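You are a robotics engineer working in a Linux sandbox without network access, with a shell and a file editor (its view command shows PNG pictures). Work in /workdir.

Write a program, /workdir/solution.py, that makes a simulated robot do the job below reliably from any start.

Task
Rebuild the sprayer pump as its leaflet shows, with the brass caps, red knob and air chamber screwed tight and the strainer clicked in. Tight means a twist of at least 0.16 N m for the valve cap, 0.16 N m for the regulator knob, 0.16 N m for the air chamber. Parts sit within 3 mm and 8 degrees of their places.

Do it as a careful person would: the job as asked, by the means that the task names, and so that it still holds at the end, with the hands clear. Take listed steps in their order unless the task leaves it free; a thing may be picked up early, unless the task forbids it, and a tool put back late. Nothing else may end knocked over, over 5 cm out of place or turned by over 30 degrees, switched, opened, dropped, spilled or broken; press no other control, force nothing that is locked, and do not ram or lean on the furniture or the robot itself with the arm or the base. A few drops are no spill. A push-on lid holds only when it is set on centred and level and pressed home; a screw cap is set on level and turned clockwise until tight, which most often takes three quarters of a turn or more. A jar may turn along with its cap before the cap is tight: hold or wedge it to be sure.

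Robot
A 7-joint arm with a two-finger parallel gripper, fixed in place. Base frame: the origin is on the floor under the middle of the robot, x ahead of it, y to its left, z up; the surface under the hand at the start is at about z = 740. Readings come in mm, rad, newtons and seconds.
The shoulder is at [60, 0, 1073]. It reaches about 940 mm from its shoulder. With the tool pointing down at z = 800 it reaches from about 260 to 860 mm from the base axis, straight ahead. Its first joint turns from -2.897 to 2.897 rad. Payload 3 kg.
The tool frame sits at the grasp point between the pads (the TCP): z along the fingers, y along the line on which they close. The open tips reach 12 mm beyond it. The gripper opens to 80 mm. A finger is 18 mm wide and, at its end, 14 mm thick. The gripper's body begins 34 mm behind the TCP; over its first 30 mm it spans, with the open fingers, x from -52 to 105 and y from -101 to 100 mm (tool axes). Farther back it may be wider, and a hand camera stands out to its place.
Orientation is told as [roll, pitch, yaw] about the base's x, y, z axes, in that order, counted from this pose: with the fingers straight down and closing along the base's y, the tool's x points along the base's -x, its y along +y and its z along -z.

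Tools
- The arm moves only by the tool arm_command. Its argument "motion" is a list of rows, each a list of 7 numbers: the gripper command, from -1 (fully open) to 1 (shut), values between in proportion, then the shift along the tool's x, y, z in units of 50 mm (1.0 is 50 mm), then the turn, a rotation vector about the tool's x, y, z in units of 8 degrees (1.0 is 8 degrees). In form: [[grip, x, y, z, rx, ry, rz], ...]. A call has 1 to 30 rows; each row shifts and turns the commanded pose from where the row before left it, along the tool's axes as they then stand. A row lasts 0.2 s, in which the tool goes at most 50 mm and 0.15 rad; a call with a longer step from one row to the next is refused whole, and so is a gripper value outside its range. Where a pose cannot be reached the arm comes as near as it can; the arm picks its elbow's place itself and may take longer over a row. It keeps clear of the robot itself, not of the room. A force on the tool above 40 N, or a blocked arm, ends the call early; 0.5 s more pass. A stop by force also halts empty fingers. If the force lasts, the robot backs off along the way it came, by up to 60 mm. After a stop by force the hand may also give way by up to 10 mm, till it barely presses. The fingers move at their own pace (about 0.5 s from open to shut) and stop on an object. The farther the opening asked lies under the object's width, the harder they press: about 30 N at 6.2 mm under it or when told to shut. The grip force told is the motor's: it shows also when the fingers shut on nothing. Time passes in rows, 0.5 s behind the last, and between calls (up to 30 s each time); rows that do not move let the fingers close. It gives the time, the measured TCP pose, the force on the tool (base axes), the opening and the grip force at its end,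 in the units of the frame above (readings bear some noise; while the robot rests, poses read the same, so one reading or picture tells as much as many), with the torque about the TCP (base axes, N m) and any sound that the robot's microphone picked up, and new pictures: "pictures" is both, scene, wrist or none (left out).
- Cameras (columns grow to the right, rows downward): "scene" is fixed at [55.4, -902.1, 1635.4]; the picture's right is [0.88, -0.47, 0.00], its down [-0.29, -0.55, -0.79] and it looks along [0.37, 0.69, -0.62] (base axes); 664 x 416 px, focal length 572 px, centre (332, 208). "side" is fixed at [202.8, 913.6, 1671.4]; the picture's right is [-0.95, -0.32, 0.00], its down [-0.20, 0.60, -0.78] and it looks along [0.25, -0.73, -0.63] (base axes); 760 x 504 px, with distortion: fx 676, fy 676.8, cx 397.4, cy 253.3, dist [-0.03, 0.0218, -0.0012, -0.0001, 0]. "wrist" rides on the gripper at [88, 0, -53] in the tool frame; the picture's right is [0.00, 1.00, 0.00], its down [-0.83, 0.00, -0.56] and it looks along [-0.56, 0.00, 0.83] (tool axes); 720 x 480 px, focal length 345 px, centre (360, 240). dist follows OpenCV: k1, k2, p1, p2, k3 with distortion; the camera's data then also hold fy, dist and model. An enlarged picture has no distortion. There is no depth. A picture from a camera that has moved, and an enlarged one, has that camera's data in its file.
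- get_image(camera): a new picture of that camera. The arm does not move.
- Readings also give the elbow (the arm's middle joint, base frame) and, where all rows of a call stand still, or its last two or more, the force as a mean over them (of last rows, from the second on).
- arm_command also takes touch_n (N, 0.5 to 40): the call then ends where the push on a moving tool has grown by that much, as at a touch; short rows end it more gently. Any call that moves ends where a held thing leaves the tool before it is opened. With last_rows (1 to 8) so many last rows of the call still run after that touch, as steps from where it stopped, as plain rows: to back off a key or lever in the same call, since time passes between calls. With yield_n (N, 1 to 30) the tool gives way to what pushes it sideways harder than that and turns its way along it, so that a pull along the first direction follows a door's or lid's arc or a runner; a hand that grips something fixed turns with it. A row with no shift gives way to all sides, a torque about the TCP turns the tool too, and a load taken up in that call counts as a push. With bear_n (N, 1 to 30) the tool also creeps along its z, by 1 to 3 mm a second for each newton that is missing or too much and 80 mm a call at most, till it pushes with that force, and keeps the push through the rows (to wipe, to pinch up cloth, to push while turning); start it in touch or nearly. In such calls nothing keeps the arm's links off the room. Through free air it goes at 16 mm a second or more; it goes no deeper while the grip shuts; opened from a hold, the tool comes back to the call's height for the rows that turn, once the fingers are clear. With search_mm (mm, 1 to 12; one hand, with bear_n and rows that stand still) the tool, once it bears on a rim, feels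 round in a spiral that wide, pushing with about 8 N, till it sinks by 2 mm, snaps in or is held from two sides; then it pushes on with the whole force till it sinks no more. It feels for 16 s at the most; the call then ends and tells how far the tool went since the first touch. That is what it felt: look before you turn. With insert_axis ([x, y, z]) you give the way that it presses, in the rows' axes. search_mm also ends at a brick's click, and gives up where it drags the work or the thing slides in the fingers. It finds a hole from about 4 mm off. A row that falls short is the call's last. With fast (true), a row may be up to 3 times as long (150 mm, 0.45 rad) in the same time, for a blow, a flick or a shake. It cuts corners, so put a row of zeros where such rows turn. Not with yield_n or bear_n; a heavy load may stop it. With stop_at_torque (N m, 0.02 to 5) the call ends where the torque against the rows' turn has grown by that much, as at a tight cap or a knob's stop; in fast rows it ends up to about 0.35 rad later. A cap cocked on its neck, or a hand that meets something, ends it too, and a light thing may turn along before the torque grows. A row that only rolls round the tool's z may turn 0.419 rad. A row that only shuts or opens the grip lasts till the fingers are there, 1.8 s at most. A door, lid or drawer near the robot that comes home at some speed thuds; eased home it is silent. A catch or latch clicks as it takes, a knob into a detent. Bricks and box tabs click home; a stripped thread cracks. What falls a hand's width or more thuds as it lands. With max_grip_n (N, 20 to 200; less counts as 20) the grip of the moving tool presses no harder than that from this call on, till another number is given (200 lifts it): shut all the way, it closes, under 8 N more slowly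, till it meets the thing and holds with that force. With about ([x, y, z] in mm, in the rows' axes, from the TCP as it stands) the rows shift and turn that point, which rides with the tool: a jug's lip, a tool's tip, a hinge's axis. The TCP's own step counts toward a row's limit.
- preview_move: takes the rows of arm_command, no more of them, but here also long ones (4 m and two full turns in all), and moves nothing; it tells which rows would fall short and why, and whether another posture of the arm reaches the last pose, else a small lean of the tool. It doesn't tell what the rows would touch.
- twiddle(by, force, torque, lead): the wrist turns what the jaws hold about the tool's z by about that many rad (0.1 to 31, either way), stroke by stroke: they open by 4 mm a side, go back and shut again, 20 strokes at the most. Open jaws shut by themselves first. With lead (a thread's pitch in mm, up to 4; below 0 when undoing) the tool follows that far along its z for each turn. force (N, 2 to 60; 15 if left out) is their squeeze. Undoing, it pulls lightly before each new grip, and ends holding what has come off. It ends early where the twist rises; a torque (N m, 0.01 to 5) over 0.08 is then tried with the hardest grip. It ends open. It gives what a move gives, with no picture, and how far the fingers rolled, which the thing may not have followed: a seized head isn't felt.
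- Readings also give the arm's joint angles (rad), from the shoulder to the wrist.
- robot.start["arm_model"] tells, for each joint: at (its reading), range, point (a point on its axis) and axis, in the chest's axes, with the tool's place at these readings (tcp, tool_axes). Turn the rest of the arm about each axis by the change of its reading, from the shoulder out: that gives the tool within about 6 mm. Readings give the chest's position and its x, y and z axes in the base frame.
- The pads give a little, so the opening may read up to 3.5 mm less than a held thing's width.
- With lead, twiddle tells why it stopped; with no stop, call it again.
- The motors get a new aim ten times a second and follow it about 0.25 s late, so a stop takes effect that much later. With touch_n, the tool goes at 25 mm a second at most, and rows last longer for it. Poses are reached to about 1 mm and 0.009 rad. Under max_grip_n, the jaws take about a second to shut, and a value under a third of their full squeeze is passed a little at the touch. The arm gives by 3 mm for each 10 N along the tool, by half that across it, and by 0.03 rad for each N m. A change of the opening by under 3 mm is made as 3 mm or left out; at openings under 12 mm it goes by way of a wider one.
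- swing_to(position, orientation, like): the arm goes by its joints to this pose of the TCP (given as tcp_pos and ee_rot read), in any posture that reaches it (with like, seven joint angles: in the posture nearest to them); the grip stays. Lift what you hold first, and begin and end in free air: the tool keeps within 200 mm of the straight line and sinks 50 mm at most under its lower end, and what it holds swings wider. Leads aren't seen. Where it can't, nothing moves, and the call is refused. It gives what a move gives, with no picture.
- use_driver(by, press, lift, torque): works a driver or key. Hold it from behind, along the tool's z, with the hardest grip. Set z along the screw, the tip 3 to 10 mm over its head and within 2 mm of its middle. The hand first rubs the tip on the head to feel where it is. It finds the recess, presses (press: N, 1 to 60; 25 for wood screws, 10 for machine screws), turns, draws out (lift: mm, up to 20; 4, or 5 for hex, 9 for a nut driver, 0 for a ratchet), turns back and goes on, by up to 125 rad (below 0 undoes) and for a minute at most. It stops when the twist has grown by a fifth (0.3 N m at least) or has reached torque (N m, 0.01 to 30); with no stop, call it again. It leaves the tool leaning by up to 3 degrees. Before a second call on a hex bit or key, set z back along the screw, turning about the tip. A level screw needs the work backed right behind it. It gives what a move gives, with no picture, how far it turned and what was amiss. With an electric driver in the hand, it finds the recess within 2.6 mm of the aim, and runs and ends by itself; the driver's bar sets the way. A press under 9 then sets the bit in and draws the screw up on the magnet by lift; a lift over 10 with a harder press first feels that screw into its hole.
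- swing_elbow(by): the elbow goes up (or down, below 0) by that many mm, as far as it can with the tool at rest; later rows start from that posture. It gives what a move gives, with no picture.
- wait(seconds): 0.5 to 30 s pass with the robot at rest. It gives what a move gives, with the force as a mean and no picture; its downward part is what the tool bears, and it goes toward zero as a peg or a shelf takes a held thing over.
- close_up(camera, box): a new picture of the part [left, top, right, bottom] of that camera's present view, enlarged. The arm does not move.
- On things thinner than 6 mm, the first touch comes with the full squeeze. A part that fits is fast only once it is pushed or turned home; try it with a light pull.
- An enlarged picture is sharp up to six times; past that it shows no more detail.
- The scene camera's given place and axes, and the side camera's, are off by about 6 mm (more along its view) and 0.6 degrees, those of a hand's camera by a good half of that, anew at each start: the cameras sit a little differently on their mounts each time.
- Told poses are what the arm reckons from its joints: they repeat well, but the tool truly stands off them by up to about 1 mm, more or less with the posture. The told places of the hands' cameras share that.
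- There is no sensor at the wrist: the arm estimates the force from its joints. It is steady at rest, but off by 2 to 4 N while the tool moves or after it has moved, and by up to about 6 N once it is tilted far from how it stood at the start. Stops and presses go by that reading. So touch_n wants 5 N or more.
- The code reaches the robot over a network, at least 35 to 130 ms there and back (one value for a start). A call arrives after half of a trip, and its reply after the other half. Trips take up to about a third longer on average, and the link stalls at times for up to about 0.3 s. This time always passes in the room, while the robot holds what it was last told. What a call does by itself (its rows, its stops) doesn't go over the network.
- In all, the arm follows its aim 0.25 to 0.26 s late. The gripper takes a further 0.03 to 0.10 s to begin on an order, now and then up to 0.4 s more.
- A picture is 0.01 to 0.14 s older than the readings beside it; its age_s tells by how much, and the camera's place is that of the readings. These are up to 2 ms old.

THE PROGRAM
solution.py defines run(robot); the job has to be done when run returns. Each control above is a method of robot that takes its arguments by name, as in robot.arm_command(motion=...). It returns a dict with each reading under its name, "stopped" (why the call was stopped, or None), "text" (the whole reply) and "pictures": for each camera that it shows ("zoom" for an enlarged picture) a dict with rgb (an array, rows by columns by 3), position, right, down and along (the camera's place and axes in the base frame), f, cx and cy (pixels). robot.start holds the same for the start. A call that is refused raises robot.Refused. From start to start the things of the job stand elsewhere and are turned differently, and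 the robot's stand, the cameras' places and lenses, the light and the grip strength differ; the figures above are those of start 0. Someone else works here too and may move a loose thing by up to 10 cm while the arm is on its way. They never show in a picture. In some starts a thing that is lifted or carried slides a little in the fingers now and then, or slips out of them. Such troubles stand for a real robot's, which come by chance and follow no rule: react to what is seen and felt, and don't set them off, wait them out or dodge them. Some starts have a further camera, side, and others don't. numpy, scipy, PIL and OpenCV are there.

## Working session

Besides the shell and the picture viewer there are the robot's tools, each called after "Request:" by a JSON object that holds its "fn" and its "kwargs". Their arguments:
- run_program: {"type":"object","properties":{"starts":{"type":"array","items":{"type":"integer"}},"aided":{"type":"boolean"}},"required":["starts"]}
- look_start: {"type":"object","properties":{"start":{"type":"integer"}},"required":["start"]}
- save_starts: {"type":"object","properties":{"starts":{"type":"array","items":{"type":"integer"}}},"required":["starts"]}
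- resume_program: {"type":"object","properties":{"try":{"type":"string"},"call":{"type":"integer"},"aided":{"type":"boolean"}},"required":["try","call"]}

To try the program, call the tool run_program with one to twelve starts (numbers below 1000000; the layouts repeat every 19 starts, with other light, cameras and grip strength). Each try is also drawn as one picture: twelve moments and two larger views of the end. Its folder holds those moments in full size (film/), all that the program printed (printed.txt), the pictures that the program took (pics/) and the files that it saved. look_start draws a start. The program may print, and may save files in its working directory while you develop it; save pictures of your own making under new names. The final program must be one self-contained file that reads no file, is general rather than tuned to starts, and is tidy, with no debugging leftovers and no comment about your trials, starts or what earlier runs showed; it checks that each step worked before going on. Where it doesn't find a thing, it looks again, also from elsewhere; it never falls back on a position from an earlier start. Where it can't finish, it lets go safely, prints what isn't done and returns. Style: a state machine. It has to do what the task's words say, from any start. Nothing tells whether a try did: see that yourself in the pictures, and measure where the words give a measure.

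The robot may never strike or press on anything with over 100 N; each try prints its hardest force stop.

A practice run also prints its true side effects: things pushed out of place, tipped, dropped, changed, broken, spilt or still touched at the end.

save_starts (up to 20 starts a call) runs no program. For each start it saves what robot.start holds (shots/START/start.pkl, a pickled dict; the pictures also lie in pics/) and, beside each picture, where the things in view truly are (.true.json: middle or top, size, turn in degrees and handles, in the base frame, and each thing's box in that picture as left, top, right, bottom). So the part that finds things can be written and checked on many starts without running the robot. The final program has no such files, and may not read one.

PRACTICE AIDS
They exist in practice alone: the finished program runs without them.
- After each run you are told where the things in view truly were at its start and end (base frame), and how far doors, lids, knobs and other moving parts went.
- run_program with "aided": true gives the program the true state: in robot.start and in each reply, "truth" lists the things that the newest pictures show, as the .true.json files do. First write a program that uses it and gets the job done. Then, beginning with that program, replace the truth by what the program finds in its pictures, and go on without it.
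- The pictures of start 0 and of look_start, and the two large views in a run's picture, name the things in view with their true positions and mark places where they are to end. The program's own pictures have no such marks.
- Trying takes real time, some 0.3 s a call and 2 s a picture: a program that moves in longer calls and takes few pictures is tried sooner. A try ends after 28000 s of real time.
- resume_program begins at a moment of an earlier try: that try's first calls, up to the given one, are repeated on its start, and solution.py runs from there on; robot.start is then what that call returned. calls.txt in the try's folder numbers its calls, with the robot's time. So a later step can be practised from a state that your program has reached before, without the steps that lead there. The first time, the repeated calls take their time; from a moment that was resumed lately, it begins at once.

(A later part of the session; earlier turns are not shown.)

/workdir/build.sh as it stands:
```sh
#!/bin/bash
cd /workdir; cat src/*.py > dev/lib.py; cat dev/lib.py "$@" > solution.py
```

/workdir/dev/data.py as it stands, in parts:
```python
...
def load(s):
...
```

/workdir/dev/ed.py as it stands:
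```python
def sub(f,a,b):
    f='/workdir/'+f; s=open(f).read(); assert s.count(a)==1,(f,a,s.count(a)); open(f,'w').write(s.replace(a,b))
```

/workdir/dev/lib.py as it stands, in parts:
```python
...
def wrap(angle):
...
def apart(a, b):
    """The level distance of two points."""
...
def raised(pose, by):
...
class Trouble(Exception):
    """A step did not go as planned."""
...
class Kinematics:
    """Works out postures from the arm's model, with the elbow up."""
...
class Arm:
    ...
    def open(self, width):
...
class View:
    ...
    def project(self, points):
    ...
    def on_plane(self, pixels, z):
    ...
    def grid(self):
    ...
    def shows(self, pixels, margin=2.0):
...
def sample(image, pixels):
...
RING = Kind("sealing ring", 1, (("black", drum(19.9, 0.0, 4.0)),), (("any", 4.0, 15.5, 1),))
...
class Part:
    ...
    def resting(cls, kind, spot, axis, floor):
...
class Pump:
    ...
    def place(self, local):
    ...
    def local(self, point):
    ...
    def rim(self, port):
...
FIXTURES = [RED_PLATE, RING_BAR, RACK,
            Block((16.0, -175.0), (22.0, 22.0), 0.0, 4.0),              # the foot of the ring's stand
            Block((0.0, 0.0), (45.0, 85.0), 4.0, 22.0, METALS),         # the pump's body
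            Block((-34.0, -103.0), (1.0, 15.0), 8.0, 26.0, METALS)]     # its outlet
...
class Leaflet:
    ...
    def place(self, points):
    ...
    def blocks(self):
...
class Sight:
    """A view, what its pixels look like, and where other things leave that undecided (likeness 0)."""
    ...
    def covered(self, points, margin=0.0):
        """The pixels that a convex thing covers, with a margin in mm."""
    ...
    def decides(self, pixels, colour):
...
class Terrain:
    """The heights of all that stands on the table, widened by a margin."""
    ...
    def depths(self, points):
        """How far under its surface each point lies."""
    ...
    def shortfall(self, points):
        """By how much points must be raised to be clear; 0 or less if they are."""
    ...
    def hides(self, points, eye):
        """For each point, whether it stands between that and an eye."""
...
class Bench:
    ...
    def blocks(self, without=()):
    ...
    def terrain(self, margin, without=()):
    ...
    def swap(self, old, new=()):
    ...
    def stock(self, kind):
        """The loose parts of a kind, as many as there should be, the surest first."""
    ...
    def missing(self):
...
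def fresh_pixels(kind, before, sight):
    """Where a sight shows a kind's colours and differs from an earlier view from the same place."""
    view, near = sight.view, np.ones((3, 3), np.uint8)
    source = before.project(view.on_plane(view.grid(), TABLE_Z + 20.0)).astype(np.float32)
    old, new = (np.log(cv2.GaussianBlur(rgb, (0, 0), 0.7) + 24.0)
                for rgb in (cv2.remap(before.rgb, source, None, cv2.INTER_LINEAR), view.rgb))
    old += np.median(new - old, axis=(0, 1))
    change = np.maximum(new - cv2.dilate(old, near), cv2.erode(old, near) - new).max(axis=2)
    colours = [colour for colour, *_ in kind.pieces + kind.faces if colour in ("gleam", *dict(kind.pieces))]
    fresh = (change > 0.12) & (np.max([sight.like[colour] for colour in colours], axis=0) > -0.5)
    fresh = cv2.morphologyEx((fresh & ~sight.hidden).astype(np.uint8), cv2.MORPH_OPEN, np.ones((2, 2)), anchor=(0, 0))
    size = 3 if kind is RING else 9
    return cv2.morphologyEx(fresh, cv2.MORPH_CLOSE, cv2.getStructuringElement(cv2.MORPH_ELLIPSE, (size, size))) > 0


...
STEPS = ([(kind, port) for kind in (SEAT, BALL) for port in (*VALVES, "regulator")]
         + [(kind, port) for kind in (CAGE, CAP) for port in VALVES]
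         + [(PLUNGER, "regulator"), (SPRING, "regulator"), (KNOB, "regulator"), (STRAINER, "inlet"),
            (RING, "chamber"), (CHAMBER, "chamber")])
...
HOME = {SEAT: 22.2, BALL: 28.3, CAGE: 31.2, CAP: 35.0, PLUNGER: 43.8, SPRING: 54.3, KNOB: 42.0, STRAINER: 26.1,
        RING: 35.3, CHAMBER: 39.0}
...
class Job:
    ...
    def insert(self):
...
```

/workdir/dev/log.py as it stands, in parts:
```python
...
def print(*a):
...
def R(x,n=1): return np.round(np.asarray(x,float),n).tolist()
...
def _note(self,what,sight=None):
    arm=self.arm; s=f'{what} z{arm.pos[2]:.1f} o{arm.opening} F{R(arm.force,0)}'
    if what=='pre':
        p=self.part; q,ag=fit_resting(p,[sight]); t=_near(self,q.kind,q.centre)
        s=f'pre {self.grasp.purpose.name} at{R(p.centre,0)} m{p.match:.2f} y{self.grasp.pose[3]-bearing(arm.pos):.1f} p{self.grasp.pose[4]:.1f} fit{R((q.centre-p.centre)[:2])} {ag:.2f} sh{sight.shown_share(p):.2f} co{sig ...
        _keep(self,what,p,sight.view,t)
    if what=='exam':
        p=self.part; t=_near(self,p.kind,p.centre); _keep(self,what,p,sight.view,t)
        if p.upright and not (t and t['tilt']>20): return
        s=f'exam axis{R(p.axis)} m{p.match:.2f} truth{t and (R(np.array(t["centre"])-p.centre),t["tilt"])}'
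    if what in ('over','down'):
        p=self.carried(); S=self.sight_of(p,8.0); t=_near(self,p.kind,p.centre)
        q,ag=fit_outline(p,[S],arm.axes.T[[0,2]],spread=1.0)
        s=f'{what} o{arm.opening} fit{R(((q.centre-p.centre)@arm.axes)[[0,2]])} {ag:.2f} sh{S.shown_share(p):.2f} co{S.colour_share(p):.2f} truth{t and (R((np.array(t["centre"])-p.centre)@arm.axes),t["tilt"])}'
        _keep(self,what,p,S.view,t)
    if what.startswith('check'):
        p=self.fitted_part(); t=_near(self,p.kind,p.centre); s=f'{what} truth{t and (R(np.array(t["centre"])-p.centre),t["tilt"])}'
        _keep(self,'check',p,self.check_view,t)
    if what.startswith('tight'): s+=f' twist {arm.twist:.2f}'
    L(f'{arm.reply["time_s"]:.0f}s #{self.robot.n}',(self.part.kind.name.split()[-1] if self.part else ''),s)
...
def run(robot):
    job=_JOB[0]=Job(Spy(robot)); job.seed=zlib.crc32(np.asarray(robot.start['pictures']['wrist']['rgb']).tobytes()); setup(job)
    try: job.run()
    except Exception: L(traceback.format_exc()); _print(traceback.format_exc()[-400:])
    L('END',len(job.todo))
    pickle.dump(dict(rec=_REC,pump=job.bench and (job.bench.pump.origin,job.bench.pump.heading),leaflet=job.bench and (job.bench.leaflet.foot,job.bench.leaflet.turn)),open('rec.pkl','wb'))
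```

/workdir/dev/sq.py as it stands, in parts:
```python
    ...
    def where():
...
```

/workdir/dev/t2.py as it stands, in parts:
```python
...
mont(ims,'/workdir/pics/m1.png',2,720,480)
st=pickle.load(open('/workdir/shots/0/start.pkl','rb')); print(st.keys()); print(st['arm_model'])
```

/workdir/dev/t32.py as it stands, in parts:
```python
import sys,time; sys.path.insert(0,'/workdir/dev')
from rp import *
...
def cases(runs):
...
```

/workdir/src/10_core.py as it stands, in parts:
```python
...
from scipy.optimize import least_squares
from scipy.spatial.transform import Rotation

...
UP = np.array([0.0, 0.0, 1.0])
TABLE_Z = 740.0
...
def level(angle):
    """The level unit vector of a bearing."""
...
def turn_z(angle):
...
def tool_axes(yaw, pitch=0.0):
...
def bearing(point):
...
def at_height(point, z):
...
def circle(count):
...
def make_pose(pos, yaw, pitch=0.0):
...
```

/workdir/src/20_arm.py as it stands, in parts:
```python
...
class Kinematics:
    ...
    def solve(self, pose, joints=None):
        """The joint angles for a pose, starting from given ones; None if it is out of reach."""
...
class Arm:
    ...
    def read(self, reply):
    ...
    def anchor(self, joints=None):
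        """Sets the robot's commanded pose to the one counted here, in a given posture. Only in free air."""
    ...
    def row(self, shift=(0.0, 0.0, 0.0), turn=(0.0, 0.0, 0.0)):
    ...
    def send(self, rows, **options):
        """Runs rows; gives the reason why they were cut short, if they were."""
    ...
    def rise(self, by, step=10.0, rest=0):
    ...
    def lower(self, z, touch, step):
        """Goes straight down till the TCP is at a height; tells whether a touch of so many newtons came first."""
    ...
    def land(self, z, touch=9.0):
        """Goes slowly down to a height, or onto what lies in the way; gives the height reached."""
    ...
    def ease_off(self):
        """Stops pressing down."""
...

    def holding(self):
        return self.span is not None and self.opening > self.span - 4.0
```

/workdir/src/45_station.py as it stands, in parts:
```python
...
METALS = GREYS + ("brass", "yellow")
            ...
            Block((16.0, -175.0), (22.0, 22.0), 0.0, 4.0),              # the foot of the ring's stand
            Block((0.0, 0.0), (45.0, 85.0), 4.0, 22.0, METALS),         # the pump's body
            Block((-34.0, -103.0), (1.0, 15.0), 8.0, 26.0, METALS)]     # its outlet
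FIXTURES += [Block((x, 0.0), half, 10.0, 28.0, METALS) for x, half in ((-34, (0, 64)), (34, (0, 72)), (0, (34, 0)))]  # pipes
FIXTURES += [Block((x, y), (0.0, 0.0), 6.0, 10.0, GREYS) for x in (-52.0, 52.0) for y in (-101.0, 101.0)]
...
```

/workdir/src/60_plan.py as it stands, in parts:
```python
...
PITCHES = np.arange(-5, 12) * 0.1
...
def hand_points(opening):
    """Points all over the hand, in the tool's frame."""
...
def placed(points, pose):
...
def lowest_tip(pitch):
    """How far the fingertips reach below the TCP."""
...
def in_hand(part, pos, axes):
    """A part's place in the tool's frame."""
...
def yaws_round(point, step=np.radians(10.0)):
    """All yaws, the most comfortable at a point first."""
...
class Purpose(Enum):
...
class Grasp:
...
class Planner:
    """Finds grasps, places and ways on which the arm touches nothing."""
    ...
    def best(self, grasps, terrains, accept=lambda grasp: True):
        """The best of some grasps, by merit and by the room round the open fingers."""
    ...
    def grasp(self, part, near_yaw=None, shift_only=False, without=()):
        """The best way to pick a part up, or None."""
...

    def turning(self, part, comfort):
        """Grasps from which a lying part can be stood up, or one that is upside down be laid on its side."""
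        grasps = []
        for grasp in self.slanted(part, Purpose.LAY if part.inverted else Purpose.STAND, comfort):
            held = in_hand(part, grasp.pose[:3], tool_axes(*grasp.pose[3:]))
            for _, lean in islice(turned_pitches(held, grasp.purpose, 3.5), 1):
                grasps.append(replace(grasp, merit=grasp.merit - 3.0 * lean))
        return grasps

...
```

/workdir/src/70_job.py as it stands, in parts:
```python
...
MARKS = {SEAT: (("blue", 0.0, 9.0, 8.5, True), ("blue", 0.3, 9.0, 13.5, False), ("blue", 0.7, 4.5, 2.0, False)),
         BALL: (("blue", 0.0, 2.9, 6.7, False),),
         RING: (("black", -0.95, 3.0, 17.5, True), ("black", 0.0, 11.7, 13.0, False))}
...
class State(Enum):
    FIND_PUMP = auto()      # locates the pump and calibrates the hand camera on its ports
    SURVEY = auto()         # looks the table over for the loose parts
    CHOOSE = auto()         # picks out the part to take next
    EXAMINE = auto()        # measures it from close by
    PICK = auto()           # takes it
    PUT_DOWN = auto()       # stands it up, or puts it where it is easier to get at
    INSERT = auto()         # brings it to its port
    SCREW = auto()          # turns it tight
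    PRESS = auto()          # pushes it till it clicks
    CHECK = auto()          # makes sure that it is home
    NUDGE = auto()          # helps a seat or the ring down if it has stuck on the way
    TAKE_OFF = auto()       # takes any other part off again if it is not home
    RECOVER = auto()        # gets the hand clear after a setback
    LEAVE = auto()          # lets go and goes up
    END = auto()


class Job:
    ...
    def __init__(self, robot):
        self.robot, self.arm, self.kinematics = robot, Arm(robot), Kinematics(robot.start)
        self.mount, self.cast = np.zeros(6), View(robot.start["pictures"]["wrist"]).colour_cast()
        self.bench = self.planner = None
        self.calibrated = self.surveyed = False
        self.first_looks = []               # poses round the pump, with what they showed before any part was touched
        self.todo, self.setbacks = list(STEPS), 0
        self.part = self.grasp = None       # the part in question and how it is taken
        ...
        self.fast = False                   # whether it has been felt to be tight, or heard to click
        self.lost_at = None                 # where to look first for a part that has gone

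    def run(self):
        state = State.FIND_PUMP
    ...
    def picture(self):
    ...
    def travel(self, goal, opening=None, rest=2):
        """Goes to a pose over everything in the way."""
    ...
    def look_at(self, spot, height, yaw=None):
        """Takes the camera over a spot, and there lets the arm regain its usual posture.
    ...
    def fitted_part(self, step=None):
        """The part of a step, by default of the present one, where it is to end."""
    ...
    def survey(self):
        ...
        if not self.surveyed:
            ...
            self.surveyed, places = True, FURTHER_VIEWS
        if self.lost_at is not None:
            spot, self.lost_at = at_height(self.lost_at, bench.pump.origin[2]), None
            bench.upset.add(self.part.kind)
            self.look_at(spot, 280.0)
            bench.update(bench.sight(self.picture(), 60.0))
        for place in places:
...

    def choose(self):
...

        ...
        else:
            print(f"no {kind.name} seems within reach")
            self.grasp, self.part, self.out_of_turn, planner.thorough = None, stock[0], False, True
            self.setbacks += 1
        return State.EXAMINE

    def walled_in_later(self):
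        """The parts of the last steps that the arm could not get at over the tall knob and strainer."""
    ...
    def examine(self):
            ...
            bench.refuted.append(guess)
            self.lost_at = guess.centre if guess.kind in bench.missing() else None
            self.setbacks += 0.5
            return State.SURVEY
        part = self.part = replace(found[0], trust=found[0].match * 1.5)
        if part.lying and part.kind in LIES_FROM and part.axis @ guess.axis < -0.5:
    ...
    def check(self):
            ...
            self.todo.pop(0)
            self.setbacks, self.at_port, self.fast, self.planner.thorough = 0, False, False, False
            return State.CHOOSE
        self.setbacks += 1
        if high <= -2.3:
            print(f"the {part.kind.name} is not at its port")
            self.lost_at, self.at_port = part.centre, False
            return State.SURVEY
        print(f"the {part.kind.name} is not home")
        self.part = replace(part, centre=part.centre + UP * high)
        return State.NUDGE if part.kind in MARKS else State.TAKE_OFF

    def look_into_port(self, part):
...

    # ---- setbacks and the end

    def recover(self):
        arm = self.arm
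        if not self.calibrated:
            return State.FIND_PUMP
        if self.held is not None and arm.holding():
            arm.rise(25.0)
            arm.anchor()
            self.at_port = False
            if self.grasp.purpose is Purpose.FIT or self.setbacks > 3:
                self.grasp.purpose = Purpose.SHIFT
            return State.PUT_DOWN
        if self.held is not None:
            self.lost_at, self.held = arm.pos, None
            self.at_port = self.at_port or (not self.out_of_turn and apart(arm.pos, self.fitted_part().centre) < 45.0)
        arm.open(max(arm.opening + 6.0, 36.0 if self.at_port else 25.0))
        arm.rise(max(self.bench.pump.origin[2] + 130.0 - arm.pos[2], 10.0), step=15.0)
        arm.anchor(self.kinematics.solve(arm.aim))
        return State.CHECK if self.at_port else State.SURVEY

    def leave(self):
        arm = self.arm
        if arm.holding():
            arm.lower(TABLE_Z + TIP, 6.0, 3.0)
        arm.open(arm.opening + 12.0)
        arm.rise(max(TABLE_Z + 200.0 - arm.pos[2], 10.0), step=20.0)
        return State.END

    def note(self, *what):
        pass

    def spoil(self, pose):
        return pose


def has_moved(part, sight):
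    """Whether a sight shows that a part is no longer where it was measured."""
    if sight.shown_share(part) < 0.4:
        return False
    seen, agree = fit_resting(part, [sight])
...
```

```bash
cd /workdir && cat > src/55_stray.py <<'E'


# ------------------------------------------------------------- parts that have fallen on the pump

GRAIN = 1.5             # the spacing of the points that stand for such a part


def fresh_pixels(kind, before, sight):
    """Where a sight shows a kind's colours and differs from an earlier view from the same place."""
    view, near = sight.view, np.ones((3, 3), np.uint8)
    source = before.project(view.on_plane(view.grid(), TABLE_Z + 20.0)).astype(np.float32)
    old, new = (np.log(cv2.GaussianBlur(rgb, (0, 0), 0.7) + 24.0)
                for rgb in (cv2.remap(before.rgb, source, None, cv2.INTER_LINEAR), view.rgb))
    old += np.median(new - old, axis=(0, 1))
    change = np.maximum(new - cv2.dilate(old, near), cv2.erode(old, near) - new).max(axis=2)
    like = np.max([sight.like["gleam" if colour == "brass" else colour] for colour, _ in kind.pieces], axis=0)
    least, gaps = (0.25, 3) if kind is RING else (0.15, 11)
    fresh = ((change > least) & (like > -0.3) & ~sight.hidden).astype(np.uint8)
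    return cv2.morphologyEx(fresh, cv2.MORPH_CLOSE, cv2.getStructuringElement(cv2.MORPH_ELLIPSE, (gaps, gaps)))


def find_stray(kind, befores, views, bench):
    """Points that fill a part which has come to lie on or by a fixture, however it leans; None if there is none.

    They are the thickest cluster of points that look new from all sides.
    """
    sights = [Sight(view, 80.0) for view in views]
    for sight, part in product(sights, bench.fitted):
        sight.hidden |= sight.covered(part.points(), 2.0)
    masks = [fresh_pixels(kind, before, sight) for before, sight in zip(befores, sights)]
    points = np.vstack([view.on_plane(np.argwhere(mask)[:, ::-1], z) for view, mask in zip(views, masks)
                        for z in TABLE_Z + GRAIN * np.arange(1, 48)])
    points = points[Terrain(bench.pump, FIXTURES, 35.0, floor=-100.0).depths(points) > -70.0]
    points = np.unique(np.round(points / GRAIN), axis=0) * GRAIN
    size, solid = np.hypot(kind.height, 2.0 * kind.radius), replace(bench, loose=[]).terrain(0.0)
    points = points[(solid.depths(points) < 2.0) & (solid.depths(points) > -0.9 * size)]
    votes = np.zeros(len(points))
    for sight, mask in zip(sights, masks):
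        pixels = sight.view.project(points)
        seen = sight.decides(pixels, "steel") & ~solid.hides(points, sight.view.eye)
        votes += np.where(sample(mask, pixels) * sight.view.shows(pixels), 1.0, -1.0 * seen)
    for least in (3.0, 2.0):
        cloud = points[votes >= least]
        if len(cloud) > 150:
            tree = cKDTree(cloud[:, :2])
            spots = np.vstack([cloud[::7, :2] + step for step in circle(4)[:, :2] * 0.4 * size * (kind is RING)])
            cloud = cloud[max(tree.query_ball_point(spots, 0.6 * size), key=len)]
            if len(cloud) > 150:
                return cloud
    return None
E
python - <<'E'
import sys; sys.path.insert(0,'/workdir/dev')
from ed import sub
sub('src/10_core.py','from scipy.spatial.transform','from scipy.spatial import cKDTree\nfrom scipy.spatial.transform')
sub('src/55_stray.py','''            tree = cKDTree(cloud[:, :2])
            spots = np.vstack([cloud[::7, :2] + step for step in circle(4)[:, :2] * 0.4 * size * (kind is RING)])
            cloud = cloud[max(tree.query_ball_point(spots, 0.6 * size), key=len)]
''','''            tree, radius = cKDTree(cloud[:, :2]), 0.6 * size
            spots = np.unique(np.round(np.vstack([cloud + step for step in circle(8) * kind.radius])[:, :2] / 3.0), axis=0) * 3.0
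            spot = spots[tree.query_ball_point(spots, radius, return_length=True).argmax()]
            cloud = cloud[tree.query_ball_point(spot, radius)]
''')
sub('src/60_plan.py','''    def turning(self, part, comfort):''','''    def fishing(self, cloud):
        """The best grasp on a part of which only a cloud of points is known; the deeper, the better."""
        middle, terrains, grasps = cloud.mean(axis=0), self.terrains(self.bench.blocks()), []
        for yaw in yaws_round(middle):
            across = tool_axes(yaw)[:, 1]
            low, high = np.percentile(cloud @ across, (2.0, 98.0)) - middle @ across
            for pitch, aside, depth in product(PITCHES[:-2], (0.0, -5.0, 5.0), (1.0, 3.0, 6.0, 10.0, 15.0)):
                pos = middle + across * (low + high) / 2 + level(yaw) * aside - tool_axes(yaw, pitch) @ (0.0, 0.0, 7.0)
                pose = make_pose(at_height(pos, middle[2] - depth + lowest_tip(pitch)), yaw, pitch)
                merit = 3.0 * np.log(depth) - 0.15 * (high - low) - 0.4 * abs(aside) - 3.0 * abs(pitch)
                grasps.append(Grasp(Purpose.SHIFT, pose, high - low, merit - 0.4 * abs(yaw - bearing(pos)), high - low))
        return self.best(grasps, terrains, lambda grasp: all(
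            terrains[min(terrains)].shortfall(placed(hand_points(round(grasp.span * share)), grasp.pose)) <= 0 for share in (0.4, 0.7)))

    def turning(self, part, comfort):''')
E
cat > dev/t33.py <<'E'
import sys,time; sys.path.insert(0,'/workdir/dev')
from t32 import *
st=pickle.load(open('/workdir/shots/0/start.pkl','rb')); K=Kinematics(st)
for s,kind,A,Bv,B,T in cases(sys.argv[1].split(',')):
    if len(sys.argv)>2 and kind.name.split()[-1] not in sys.argv[2].split(','): continue
    t=time.time(); C=find_stray(kind,A,Bv,B); t1=time.time()-t
    c=np.array(T[-1]['centre']) if T else None
    out=f'{s[-2:]} {kind.name.split()[-1]:7} true {T and (B.pump.local(c).round().tolist(),T[-1]["tilt"])} '
    if C is not None:
        if kind is RING: B.fitted=[Part.resting(k,B.pump.rim(p),UP,740+HOME[k]) for k,p in STEPS[:-2]]
        P=Planner(K,B); P.thorough=True; g=P.fishing(C); B.fitted=[]
        m=C.mean(0); out+=f'n{len(C)} err {((m-c)@turn_z(B.pump.heading) if T else B.pump.local(m)).round().tolist()} '
        out+= f'y{g.pose[3]-B.pump.heading:.1f} p{g.pose[4]:.1f} w{g.span:.0f} o{g.opening} tip{g.pose[2]-lowest_tip(g.pose[4])-740:.0f}' if g else 'NO GRASP'
    print(out.replace('.0,',',').replace('.0]',']'),f't{t1:.0f}/{time.time()-t:.0f}')
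E
./build.sh dev/log.py && timeout 500 python dev/t33.py 033_start8,033_start9,033_start10,033_start4,033_start7
```

```text
t8 ring    true ([10, -112, 7], 18) n1832 err [-2, -4, 4] y-1.1 p0.2 w36 o41 tip9 t1/2
t8 seat    true ([-12, -34, 24], 0) n1543 err [0, -0, 5] NO GRASP t1/2
t8 ball    true ([71, 133, 7], 21) n655 err [0, 1, 3] y0.7 p0.1 w11 o23 tip5 t1/2
t8 cage    true ([-12, 40, 31], 0) n2649 err [-2, 0, 4] y-1.4 p-0.4 w20 o28 tip33 t1/2
t8 cap     true [] n11246 err [3, 59, 40] y0.1 p0.0 w36 o48 tip31 t2/3
t8 plunger true ([-18, -149, 8], 105) n3458 err [4, 3, 5] y-1.0 p0.3 w31 o43 tip4 t1/2
t8 ball    true ([7, 26, 28], 63) n1111 err [-5, 1, 4] y-0.1 p0.0 w19 o27 tip32 t1/2
t8 cage    true ([-12, 32, 31], 0) n2805 err [11, -50, 2] y-0.0 p0.0 w32 o37 tip31 t3/4
t8 seat    true ([-10, 61, 31], 90) n783 err [-1, 0, 4] y-0.1 p-0.2 w20 o28 tip33 t1/2
t9 ring    true ([-9, -76, 36], 46) n1033 err [-3, -0, -3] y-0.4 p-0.1 w39 o44 tip30 t1/2
t9 seat    true ([-2, -41, 25], 180) n1633 err [-0, 1, 4] y0.0 p0.0 w20 o28 tip26 t1/2
t9 ball    true ([6, -130, 8], 94) n700 err [-1, 1, 2] y-1.2 p0.5 w12 o24 tip4 t1/2
t9 cage    true ([-5, -128, 11], 90) n5864 err [3, 2, 3] y-1.0 p0.1 w29 o37 tip8 t1/2
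t9 cap     true ([2, -32, 32], 180) n9852 err [0, -1, 5] y0.0 p0.3 w34 o42 tip31 t2/3
t9 spring  true ([1, 19, 31], 90) n3465 err [1, -1, 1] y-0.1 p0.0 w21 o26 tip29 t1/2
t9 plunger true ([38, 43, 37], 115) n3425 err [-5, 1, 2] y-1.6 p0.0 w28 o40 tip29 t1/3
t9 ball    true ([-3, -66, 35], 74) n2122 err [5, -0, -4] y-0.0 p0.0 w23 o31 tip25 t1/2
t9 cage    true ([-22, 30, 38], 68) n7115 err [8, -5, -3] y-1.6 p0.0 w33 o38 tip29 t1/2
t9 seat    true ([-9, 47, 25], 0) n1326 err [2, 1, 6] y-0.0 p0.0 w19 o27 tip25 t1/2
t9 knob    true [] n13508 err [55, -180, 25] y-0.5 p0.1 w37 o49 tip10 t1/3
10 ring    true ([9, 63, 37], 53) n1104 err [1, -2, 0] y0.2 p-0.3 w36 o48 tip31 t1/2
10 seat    true ([11, 34, 25], 180) n1595 err [1, -1, 4] y2.8 p0.7 w19 o23 tip28 t1/2
10 ball    true ([-4, -41, 29], 13) n1091 err [1, 1, 0] y0.3 p0.0 w14 o22 tip26 t1/2
10 cage    true ([10, -43, 32], 180) n2713 err [-3, 2, -0] y-0.1 p-0.5 w23 o28 tip29 t1/2
10 cap     true ([-4, -38, 36], 0) n3528 err [5, 3, 0] y0.1 p0.0 w33 o38 tip30 t2/3
10 plunger true [] n3160 err [-2, 135, 15] y1.8 p0.0 w19 o31 tip5 t1/3
10 ball    true [] n795 err [-10, -16, 29] NO GRASP t1/2
10 cage    true [] n2348 err [4, 62, 34] y0.2 p0.3 w21 o33 tip28 t1/2
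10 seat    true [] n2151 err [-34, -148, 10] y-1.2 p0.4 w21 o33 tip4 t1/2
t4 ring    true ([3, -44, 22], 0) n666 err [1, -2, 2] NO GRASP t1/2
t4 seat    true ([21, -26, 33], 46) n1992 err [0, -0, -0] y1.0 p0.2 w20 o25 tip31 t1/2
t4 ball    true ([7, -39, 28], 146) n1503 err [-3, 3, 1] y-0.7 p-0.3 w15 o20 tip27 t1/2
t4 cage    true ([4, -22, 34], 70) n4914 err [1, -2, -1] y-0.0 p0.0 w32 o40 tip31 t1/2
t4 cap     true ([2, 67, 44], 123) n11495 err [0, 0, -3] y-0.1 p0.0 w33 o45 tip32 t2/3
t4 spring  true ([-2, 33, 31], 0) n2753 err [1, -0, 2] y-1.5 p0.2 w18 o26 tip31 t1/2
t4 plunger true ([29, -135, 8], 105) n3353 err [-1, -3, 5] y-1.6 p0.0 w18 o30 tip4 t1/2
t4 ball    true ([-14, 139, 7], 60) n688 err [0, 1, 3] y-1.5 p0.0 w12 o20 tip5 t1/2
t4 cage    true ([18, -27, 45], 58) n3772 err [-4, 3, -6] y0.5 p0.2 w30 o35 tip30 t2/3
t4 seat    true ([-18, -29, 31], 90) n1396 err [-0, 0, 1] y-1.4 p-0.2 w12 o17 tip30 t1/2
t4 knob    true [] n15575 err [81, -113, 26] y-0.8 p0.0 w33 o45 tip12 t1/3
t7 ring    true ([-0, 41, 23], 180) n1060 err [-5, 2, 2] NO GRASP t1/2
t7 seat    true [] n1291 err [2, 97, 17] y1.7 p0.7 w18 o26 tip14 t1/2
t7 ball    true [] n1067 err [6, -25, 27] y-2.3 p0.6 w15 o20 tip25 t1/2
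t7 cage    true ([12, 20, 35], 110) n3752 err [0, -1, -2] y-0.7 p-0.4 w23 o28 tip30 t1/2
t7 cap     true ([42, 179, 11], 0) n3721 err [-12, -4, 10] y-1.5 p0.0 w11 o23 tip6 t1/3
t7 plunger true ([-10, -34, 30], 105) n3517 err [2, -0, 1] y-1.6 p0.0 w32 o37 tip30 t1/2
t7 cage    true ([12, -26, 32], 90) n2687 err [2, -2, 1] y1.3 p0.0 w25 o30 tip30 t1/2
t7 seat    true ([1, 136, 4], 0) n2425 err [-1, -1, 6] y1.8 p0.0 w20 o32 tip4 t1/2
```

```bash
cd /workdir && python - <<'E'
import sys,re; sys.path.insert(0,'/workdir/dev')
from ed import sub
s=open('src/60_plan.py').read()
a=s.index('    def fishing(self, cloud):'); b=s.index('    def turning(self, part, comfort):')
s=s[:a]+'''    def fishing(self, kind, cloud, tried):
        """The best grasp on a part that is known only as a cloud of points: a deep one, at a yaw not yet tried."""
        middle, terrains, grasps = cloud.mean(axis=0), self.terrains(self.bench.blocks()), []
        for yaw in yaws_round(middle):
            x, y, _ = ((cloud - middle) @ tool_axes(yaw)).T
            low, high = np.percentile(y, (2.0, 98.0))
            holds = [((low + high) / 2, max(high - low, 16.0), aside) for aside in (0.0, -5.0, 5.0)]
            if kind is RING and np.mean((abs(x) < 9.0) & (abs(y - (low + high) / 2) < 9.0)) < 0.03:
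                holds += [(low + 3.0, 7.0, 0.0), (high - 3.0, 7.0, 0.0)]        # its hole is open: by the wall
            comfort = -0.4 * abs(yaw - bearing(middle)) - 4.0 * sum(abs(np.sin(yaw - old)) < 0.35 for old in tried)
            for (off, span, aside), pitch, depth in product(holds, PITCHES[:-2], (0.0, 2.0, 4.0, 7.0, 11.0, 16.0)):
                pos = middle + tool_axes(yaw) @ (aside, off, 0.0) - tool_axes(yaw, pitch) @ (0.0, 0.0, 7.0)
                pose = make_pose(at_height(pos, middle[2] - depth + lowest_tip(pitch)), yaw, pitch)
                merit = comfort + 5.0 * np.log(depth + 1.0) - 0.1 * span - 0.4 * abs(aside) - 3.0 * abs(pitch)
                grasps.append(Grasp(Purpose.SHIFT, pose, span, merit, span))

        def can_shut(grasp):
            points = np.vstack([hand_points(round(grasp.span * share)) for share in (0.4, 0.7)])
            return terrains[min(terrains)].shortfall(placed(points, grasp.pose)) <= 0

        return self.best(grasps, terrains, can_shut)

'''+s[b:]
open('src/60_plan.py','w').write(s)
sub('src/45_station.py','4.0, 22.0, METALS),','4.0, 21.0, METALS),')
sub('src/45_station.py','half, 10.0, 28.0, METALS)','half, 8.5, 27.5, METALS)')
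sub('src/20_arm.py','''    def holding(self):''','''    def seize(self):
        """Shuts the fingers on a thing of any width and tries it with a light pull; tells whether it comes along."""
        self.width = 0.0
        self.send([self.row()] * 3)
        self.span = 6.0 if self.opening > 3.0 else None
        return self.span is not None and not self.lower(self.pos[2] + 20.0, 14.0, 3.0)

    def holding(self):''')
sub('src/70_job.py','''    RECOVER = auto() ''','''    SEARCH = auto()         # looks for a part that has fallen on the pump
    RESCUE = auto()         # takes it from there
    RECOVER = auto() ''')
sub('src/70_job.py','''        self.lost_at = None                 # where to look first for a part that has gone
''','''        self.lost_at = None                 # where to look first for a part that has gone
        self.tried = []                     # the yaws at which the hand has tried to rescue it
''')
sub('src/70_job.py','''        if self.lost_at is not None:
            spot, self.lost_at = at_height(self.lost_at, bench.pump.origin[2]), None
            bench.upset.add(self.part.kind)
            self.look_at(spot, 280.0)
''','''        if self.lost_at is not None:
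            spot, self.lost_at = at_height(self.lost_at, bench.pump.origin[2]), None
            self.look_at(spot, 280.0)
''')
sub('src/70_job.py','''            print(f"no {kind.name} seems within reach")
            self.grasp, self.part, self.out_of_turn, planner.thorough = None, stock[0], False, True
            self.setbacks += 1
''','''            print(f"no {kind.name} seems within reach")
            self.grasp, self.part, self.out_of_turn, planner.thorough = None, stock[0], False, True
            self.setbacks += 1
            if self.setbacks > 2.0 and kind in self.bench.upset:
                return self.lose(self.part.centre)
''')
sub('src/70_job.py','''            self.lost_at = guess.centre if guess.kind in bench.missing() else None
            self.setbacks += 0.5
            return State.SURVEY
''','''            self.setbacks += 0.5
            return self.lose(guess.centre) if guess.kind in bench.missing() else State.SURVEY
''')
sub('src/70_job.py','''            self.setbacks, self.at_port, self.fast, self.planner.thorough = 0, False, False, False
            return State.CHOOSE
        self.setbacks += 1
        if high <= -2.3:
            print(f"the {part.kind.name} is not at its port")
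            self.lost_at, self.at_port = part.centre, False
            return State.SURVEY
        print(f"the {part.kind.name} is not home")
        self.part = replace(part, centre=part.centre + UP * high)
        return State.NUDGE if part.kind in MARKS else State.TAKE_OFF
''','''            self.setbacks, self.at_port, self.fast, self.planner.thorough, self.tried = 0, False, False, False, []
            return State.CHOOSE
        self.setbacks += 1
        self.part = replace(part, centre=part.centre + UP * max(high, 0.0))
        print(f"the {part.kind.name} is not {'home' if high > -2.3 else 'at its port'}")
        if high <= -2.3 or part.kind is RING or self.setbacks % 5.0 >= 4.0:
            return self.lose(part.centre)
        return State.NUDGE if part.kind in MARKS else State.TAKE_OFF
''')
sub('src/70_job.py','''    # ---- setbacks and the end
''','''    # ---- setbacks and the end

    def lose(self, spot):
        """Notes where the part was last known to be; gives the state in which to look for it."""
        self.lost_at, self.at_port = spot, False
        self.bench.upset.add(self.part.kind)
        return State.SEARCH if apart(spot, self.bench.pump.origin) < 220.0 else State.SURVEY

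    def search(self):
        bench, kind, views = self.bench, self.part.kind, []
        for pose, _ in self.first_looks:
            self.travel(pose, 80.0)
            views.append(self.picture())
        cloud = find_stray(kind, [view for _, view in self.first_looks], views, bench)
        self.note("search", (views, cloud))
        if cloud is None:
            return State.SURVEY
        self.part = Part.resting(kind, cloud.mean(axis=0), UP, cloud[:, 2].min())
        if kind in MARKS and (kind, "chamber") == self.todo[0] and apart(self.part.centre, self.fitted_part().centre) < 9.0:
            return State.NUDGE
        bench.swap([part for part in bench.loose if apart(part.centre, self.part.centre) < kind.radius + 6.0])
        self.planner.thorough = True
        self.grasp = self.planner.fishing(kind, cloud, self.tried)
        self.note("plan")
        return State.SURVEY if self.grasp is None else State.RESCUE

    def rescue(self):
        arm, grasp = self.arm, self.grasp
        self.tried.append(grasp.pose[3])
        self.travel(raised(grasp.pose, 45.0), grasp.opening)
        high = arm.land(grasp.pose[2] - 4.0, 7.0) - grasp.pose[2]
        arm.ease_off()
        self.note(f"landed {high:.1f}")
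        self.held, self.lost_at = in_hand(self.part, arm.pos, arm.axes), None
        if high > 6.0 or not arm.seize():
            arm.span = None
            raise Trouble(f"the fingers hold no {self.part.kind.name}")
        self.note("seized")
        return State.PUT_DOWN
''')
sub('src/70_job.py','''        if self.held is not None:
            self.lost_at, self.held = arm.pos, None
            self.at_port = self.at_port or (not self.out_of_turn and apart(arm.pos, self.fitted_part().centre) < 45.0)
        arm.open(max(arm.opening + 6.0, 36.0 if self.at_port else 25.0))
        arm.rise(max(self.bench.pump.origin[2] + 130.0 - arm.pos[2], 10.0), step=15.0)
        arm.anchor(self.kinematics.solve(arm.aim))
        return State.CHECK if self.at_port else State.SURVEY
''','''        spot, lost, self.held = arm.pos, self.held is not None, None
        if lost and self.part.kind is self.todo[0][0] and apart(spot, self.fitted_part().centre) < 45.0:
            self.at_port = True
        arm.open(max(arm.opening + 6.0, 36.0 if self.at_port else 25.0))
        arm.rise(max(self.bench.pump.origin[2] + 130.0 - arm.pos[2], 10.0), step=15.0)
        arm.anchor(self.kinematics.solve(arm.aim))
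        return State.CHECK if self.at_port else self.lose(spot) if lost else State.SURVEY
''')
sub('src/70_job.py','''        if kind in MARKS and (kind, "chamber") == self.todo[0] and apart''','''        if kind is RING and apart''')
sub('dev/log.py','''    if what.startswith('tight')''','''    if what=='search':
        views,cloud=sight; pump=self.bench.pump; m=None if cloud is None else cloud.mean(0)
        T=[(R(pump.local(np.array(t['centre'])),0),t['tilt']) for t in self.robot.truth if t['name']==self.part.kind.name and apart(t['centre'],pump.origin)<230 and not any(np.linalg.norm(t['centre']-f.centre)<3 for f in self.bench.fitted)]
        s=f'search {None if m is None else (len(cloud),R(pump.local(m),0))} truth{T}'.replace('.0','')
        _SEARCH.append(dict(n=self.robot.n,kind=self.part.kind.name,pics=[v.picture for v in views],before=[v.picture for _,v in self.first_looks],fitted=[(p.kind.name,p.centre) for p in self.bench.fitted],loose=[(p.kind.name,p.centre,p.axis) for p in self.bench.loose],truth=T))
    if what=='plan':
        g=self.grasp; s='plan '+(f'at{R(self.bench.pump.local(g.pose[:3]),0)} y{wrap(g.pose[3]-self.bench.pump.heading):.1f} p{g.pose[4]:.1f} w{g.span:.0f} o{g.opening}' if g else 'NONE')
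    if what.startswith('tight')''')
sub('dev/log.py',"_REC=[]","_REC=[]; _SEARCH=[]")
sub('dev/log.py',"dict(rec=_REC,","dict(rec=_REC,search=_SEARCH,")
E
grep -n "out_of_turn\|lost_at" src/70_job.py | cut -c1-140
```

```text
69:        self.out_of_turn = False            # whether it is only moved, before its own step is due
74:        self.lost_at = None                 # where to look first for a part that has gone
224:        if self.lost_at is not None:
225:            spot, self.lost_at = at_height(self.lost_at, bench.pump.origin[2]), None
247:            self.out_of_turn = shift_only
256:            self.grasp, self.part, self.out_of_turn, planner.thorough = None, stock[0], False, True
292:        self.grasp = self.planner.grasp(self.part, yaw, self.out_of_turn)
513:        self.lost_at, self.at_port = spot, False
542:        self.held, self.lost_at = in_hand(self.part, arm.pos, arm.axes), None
```

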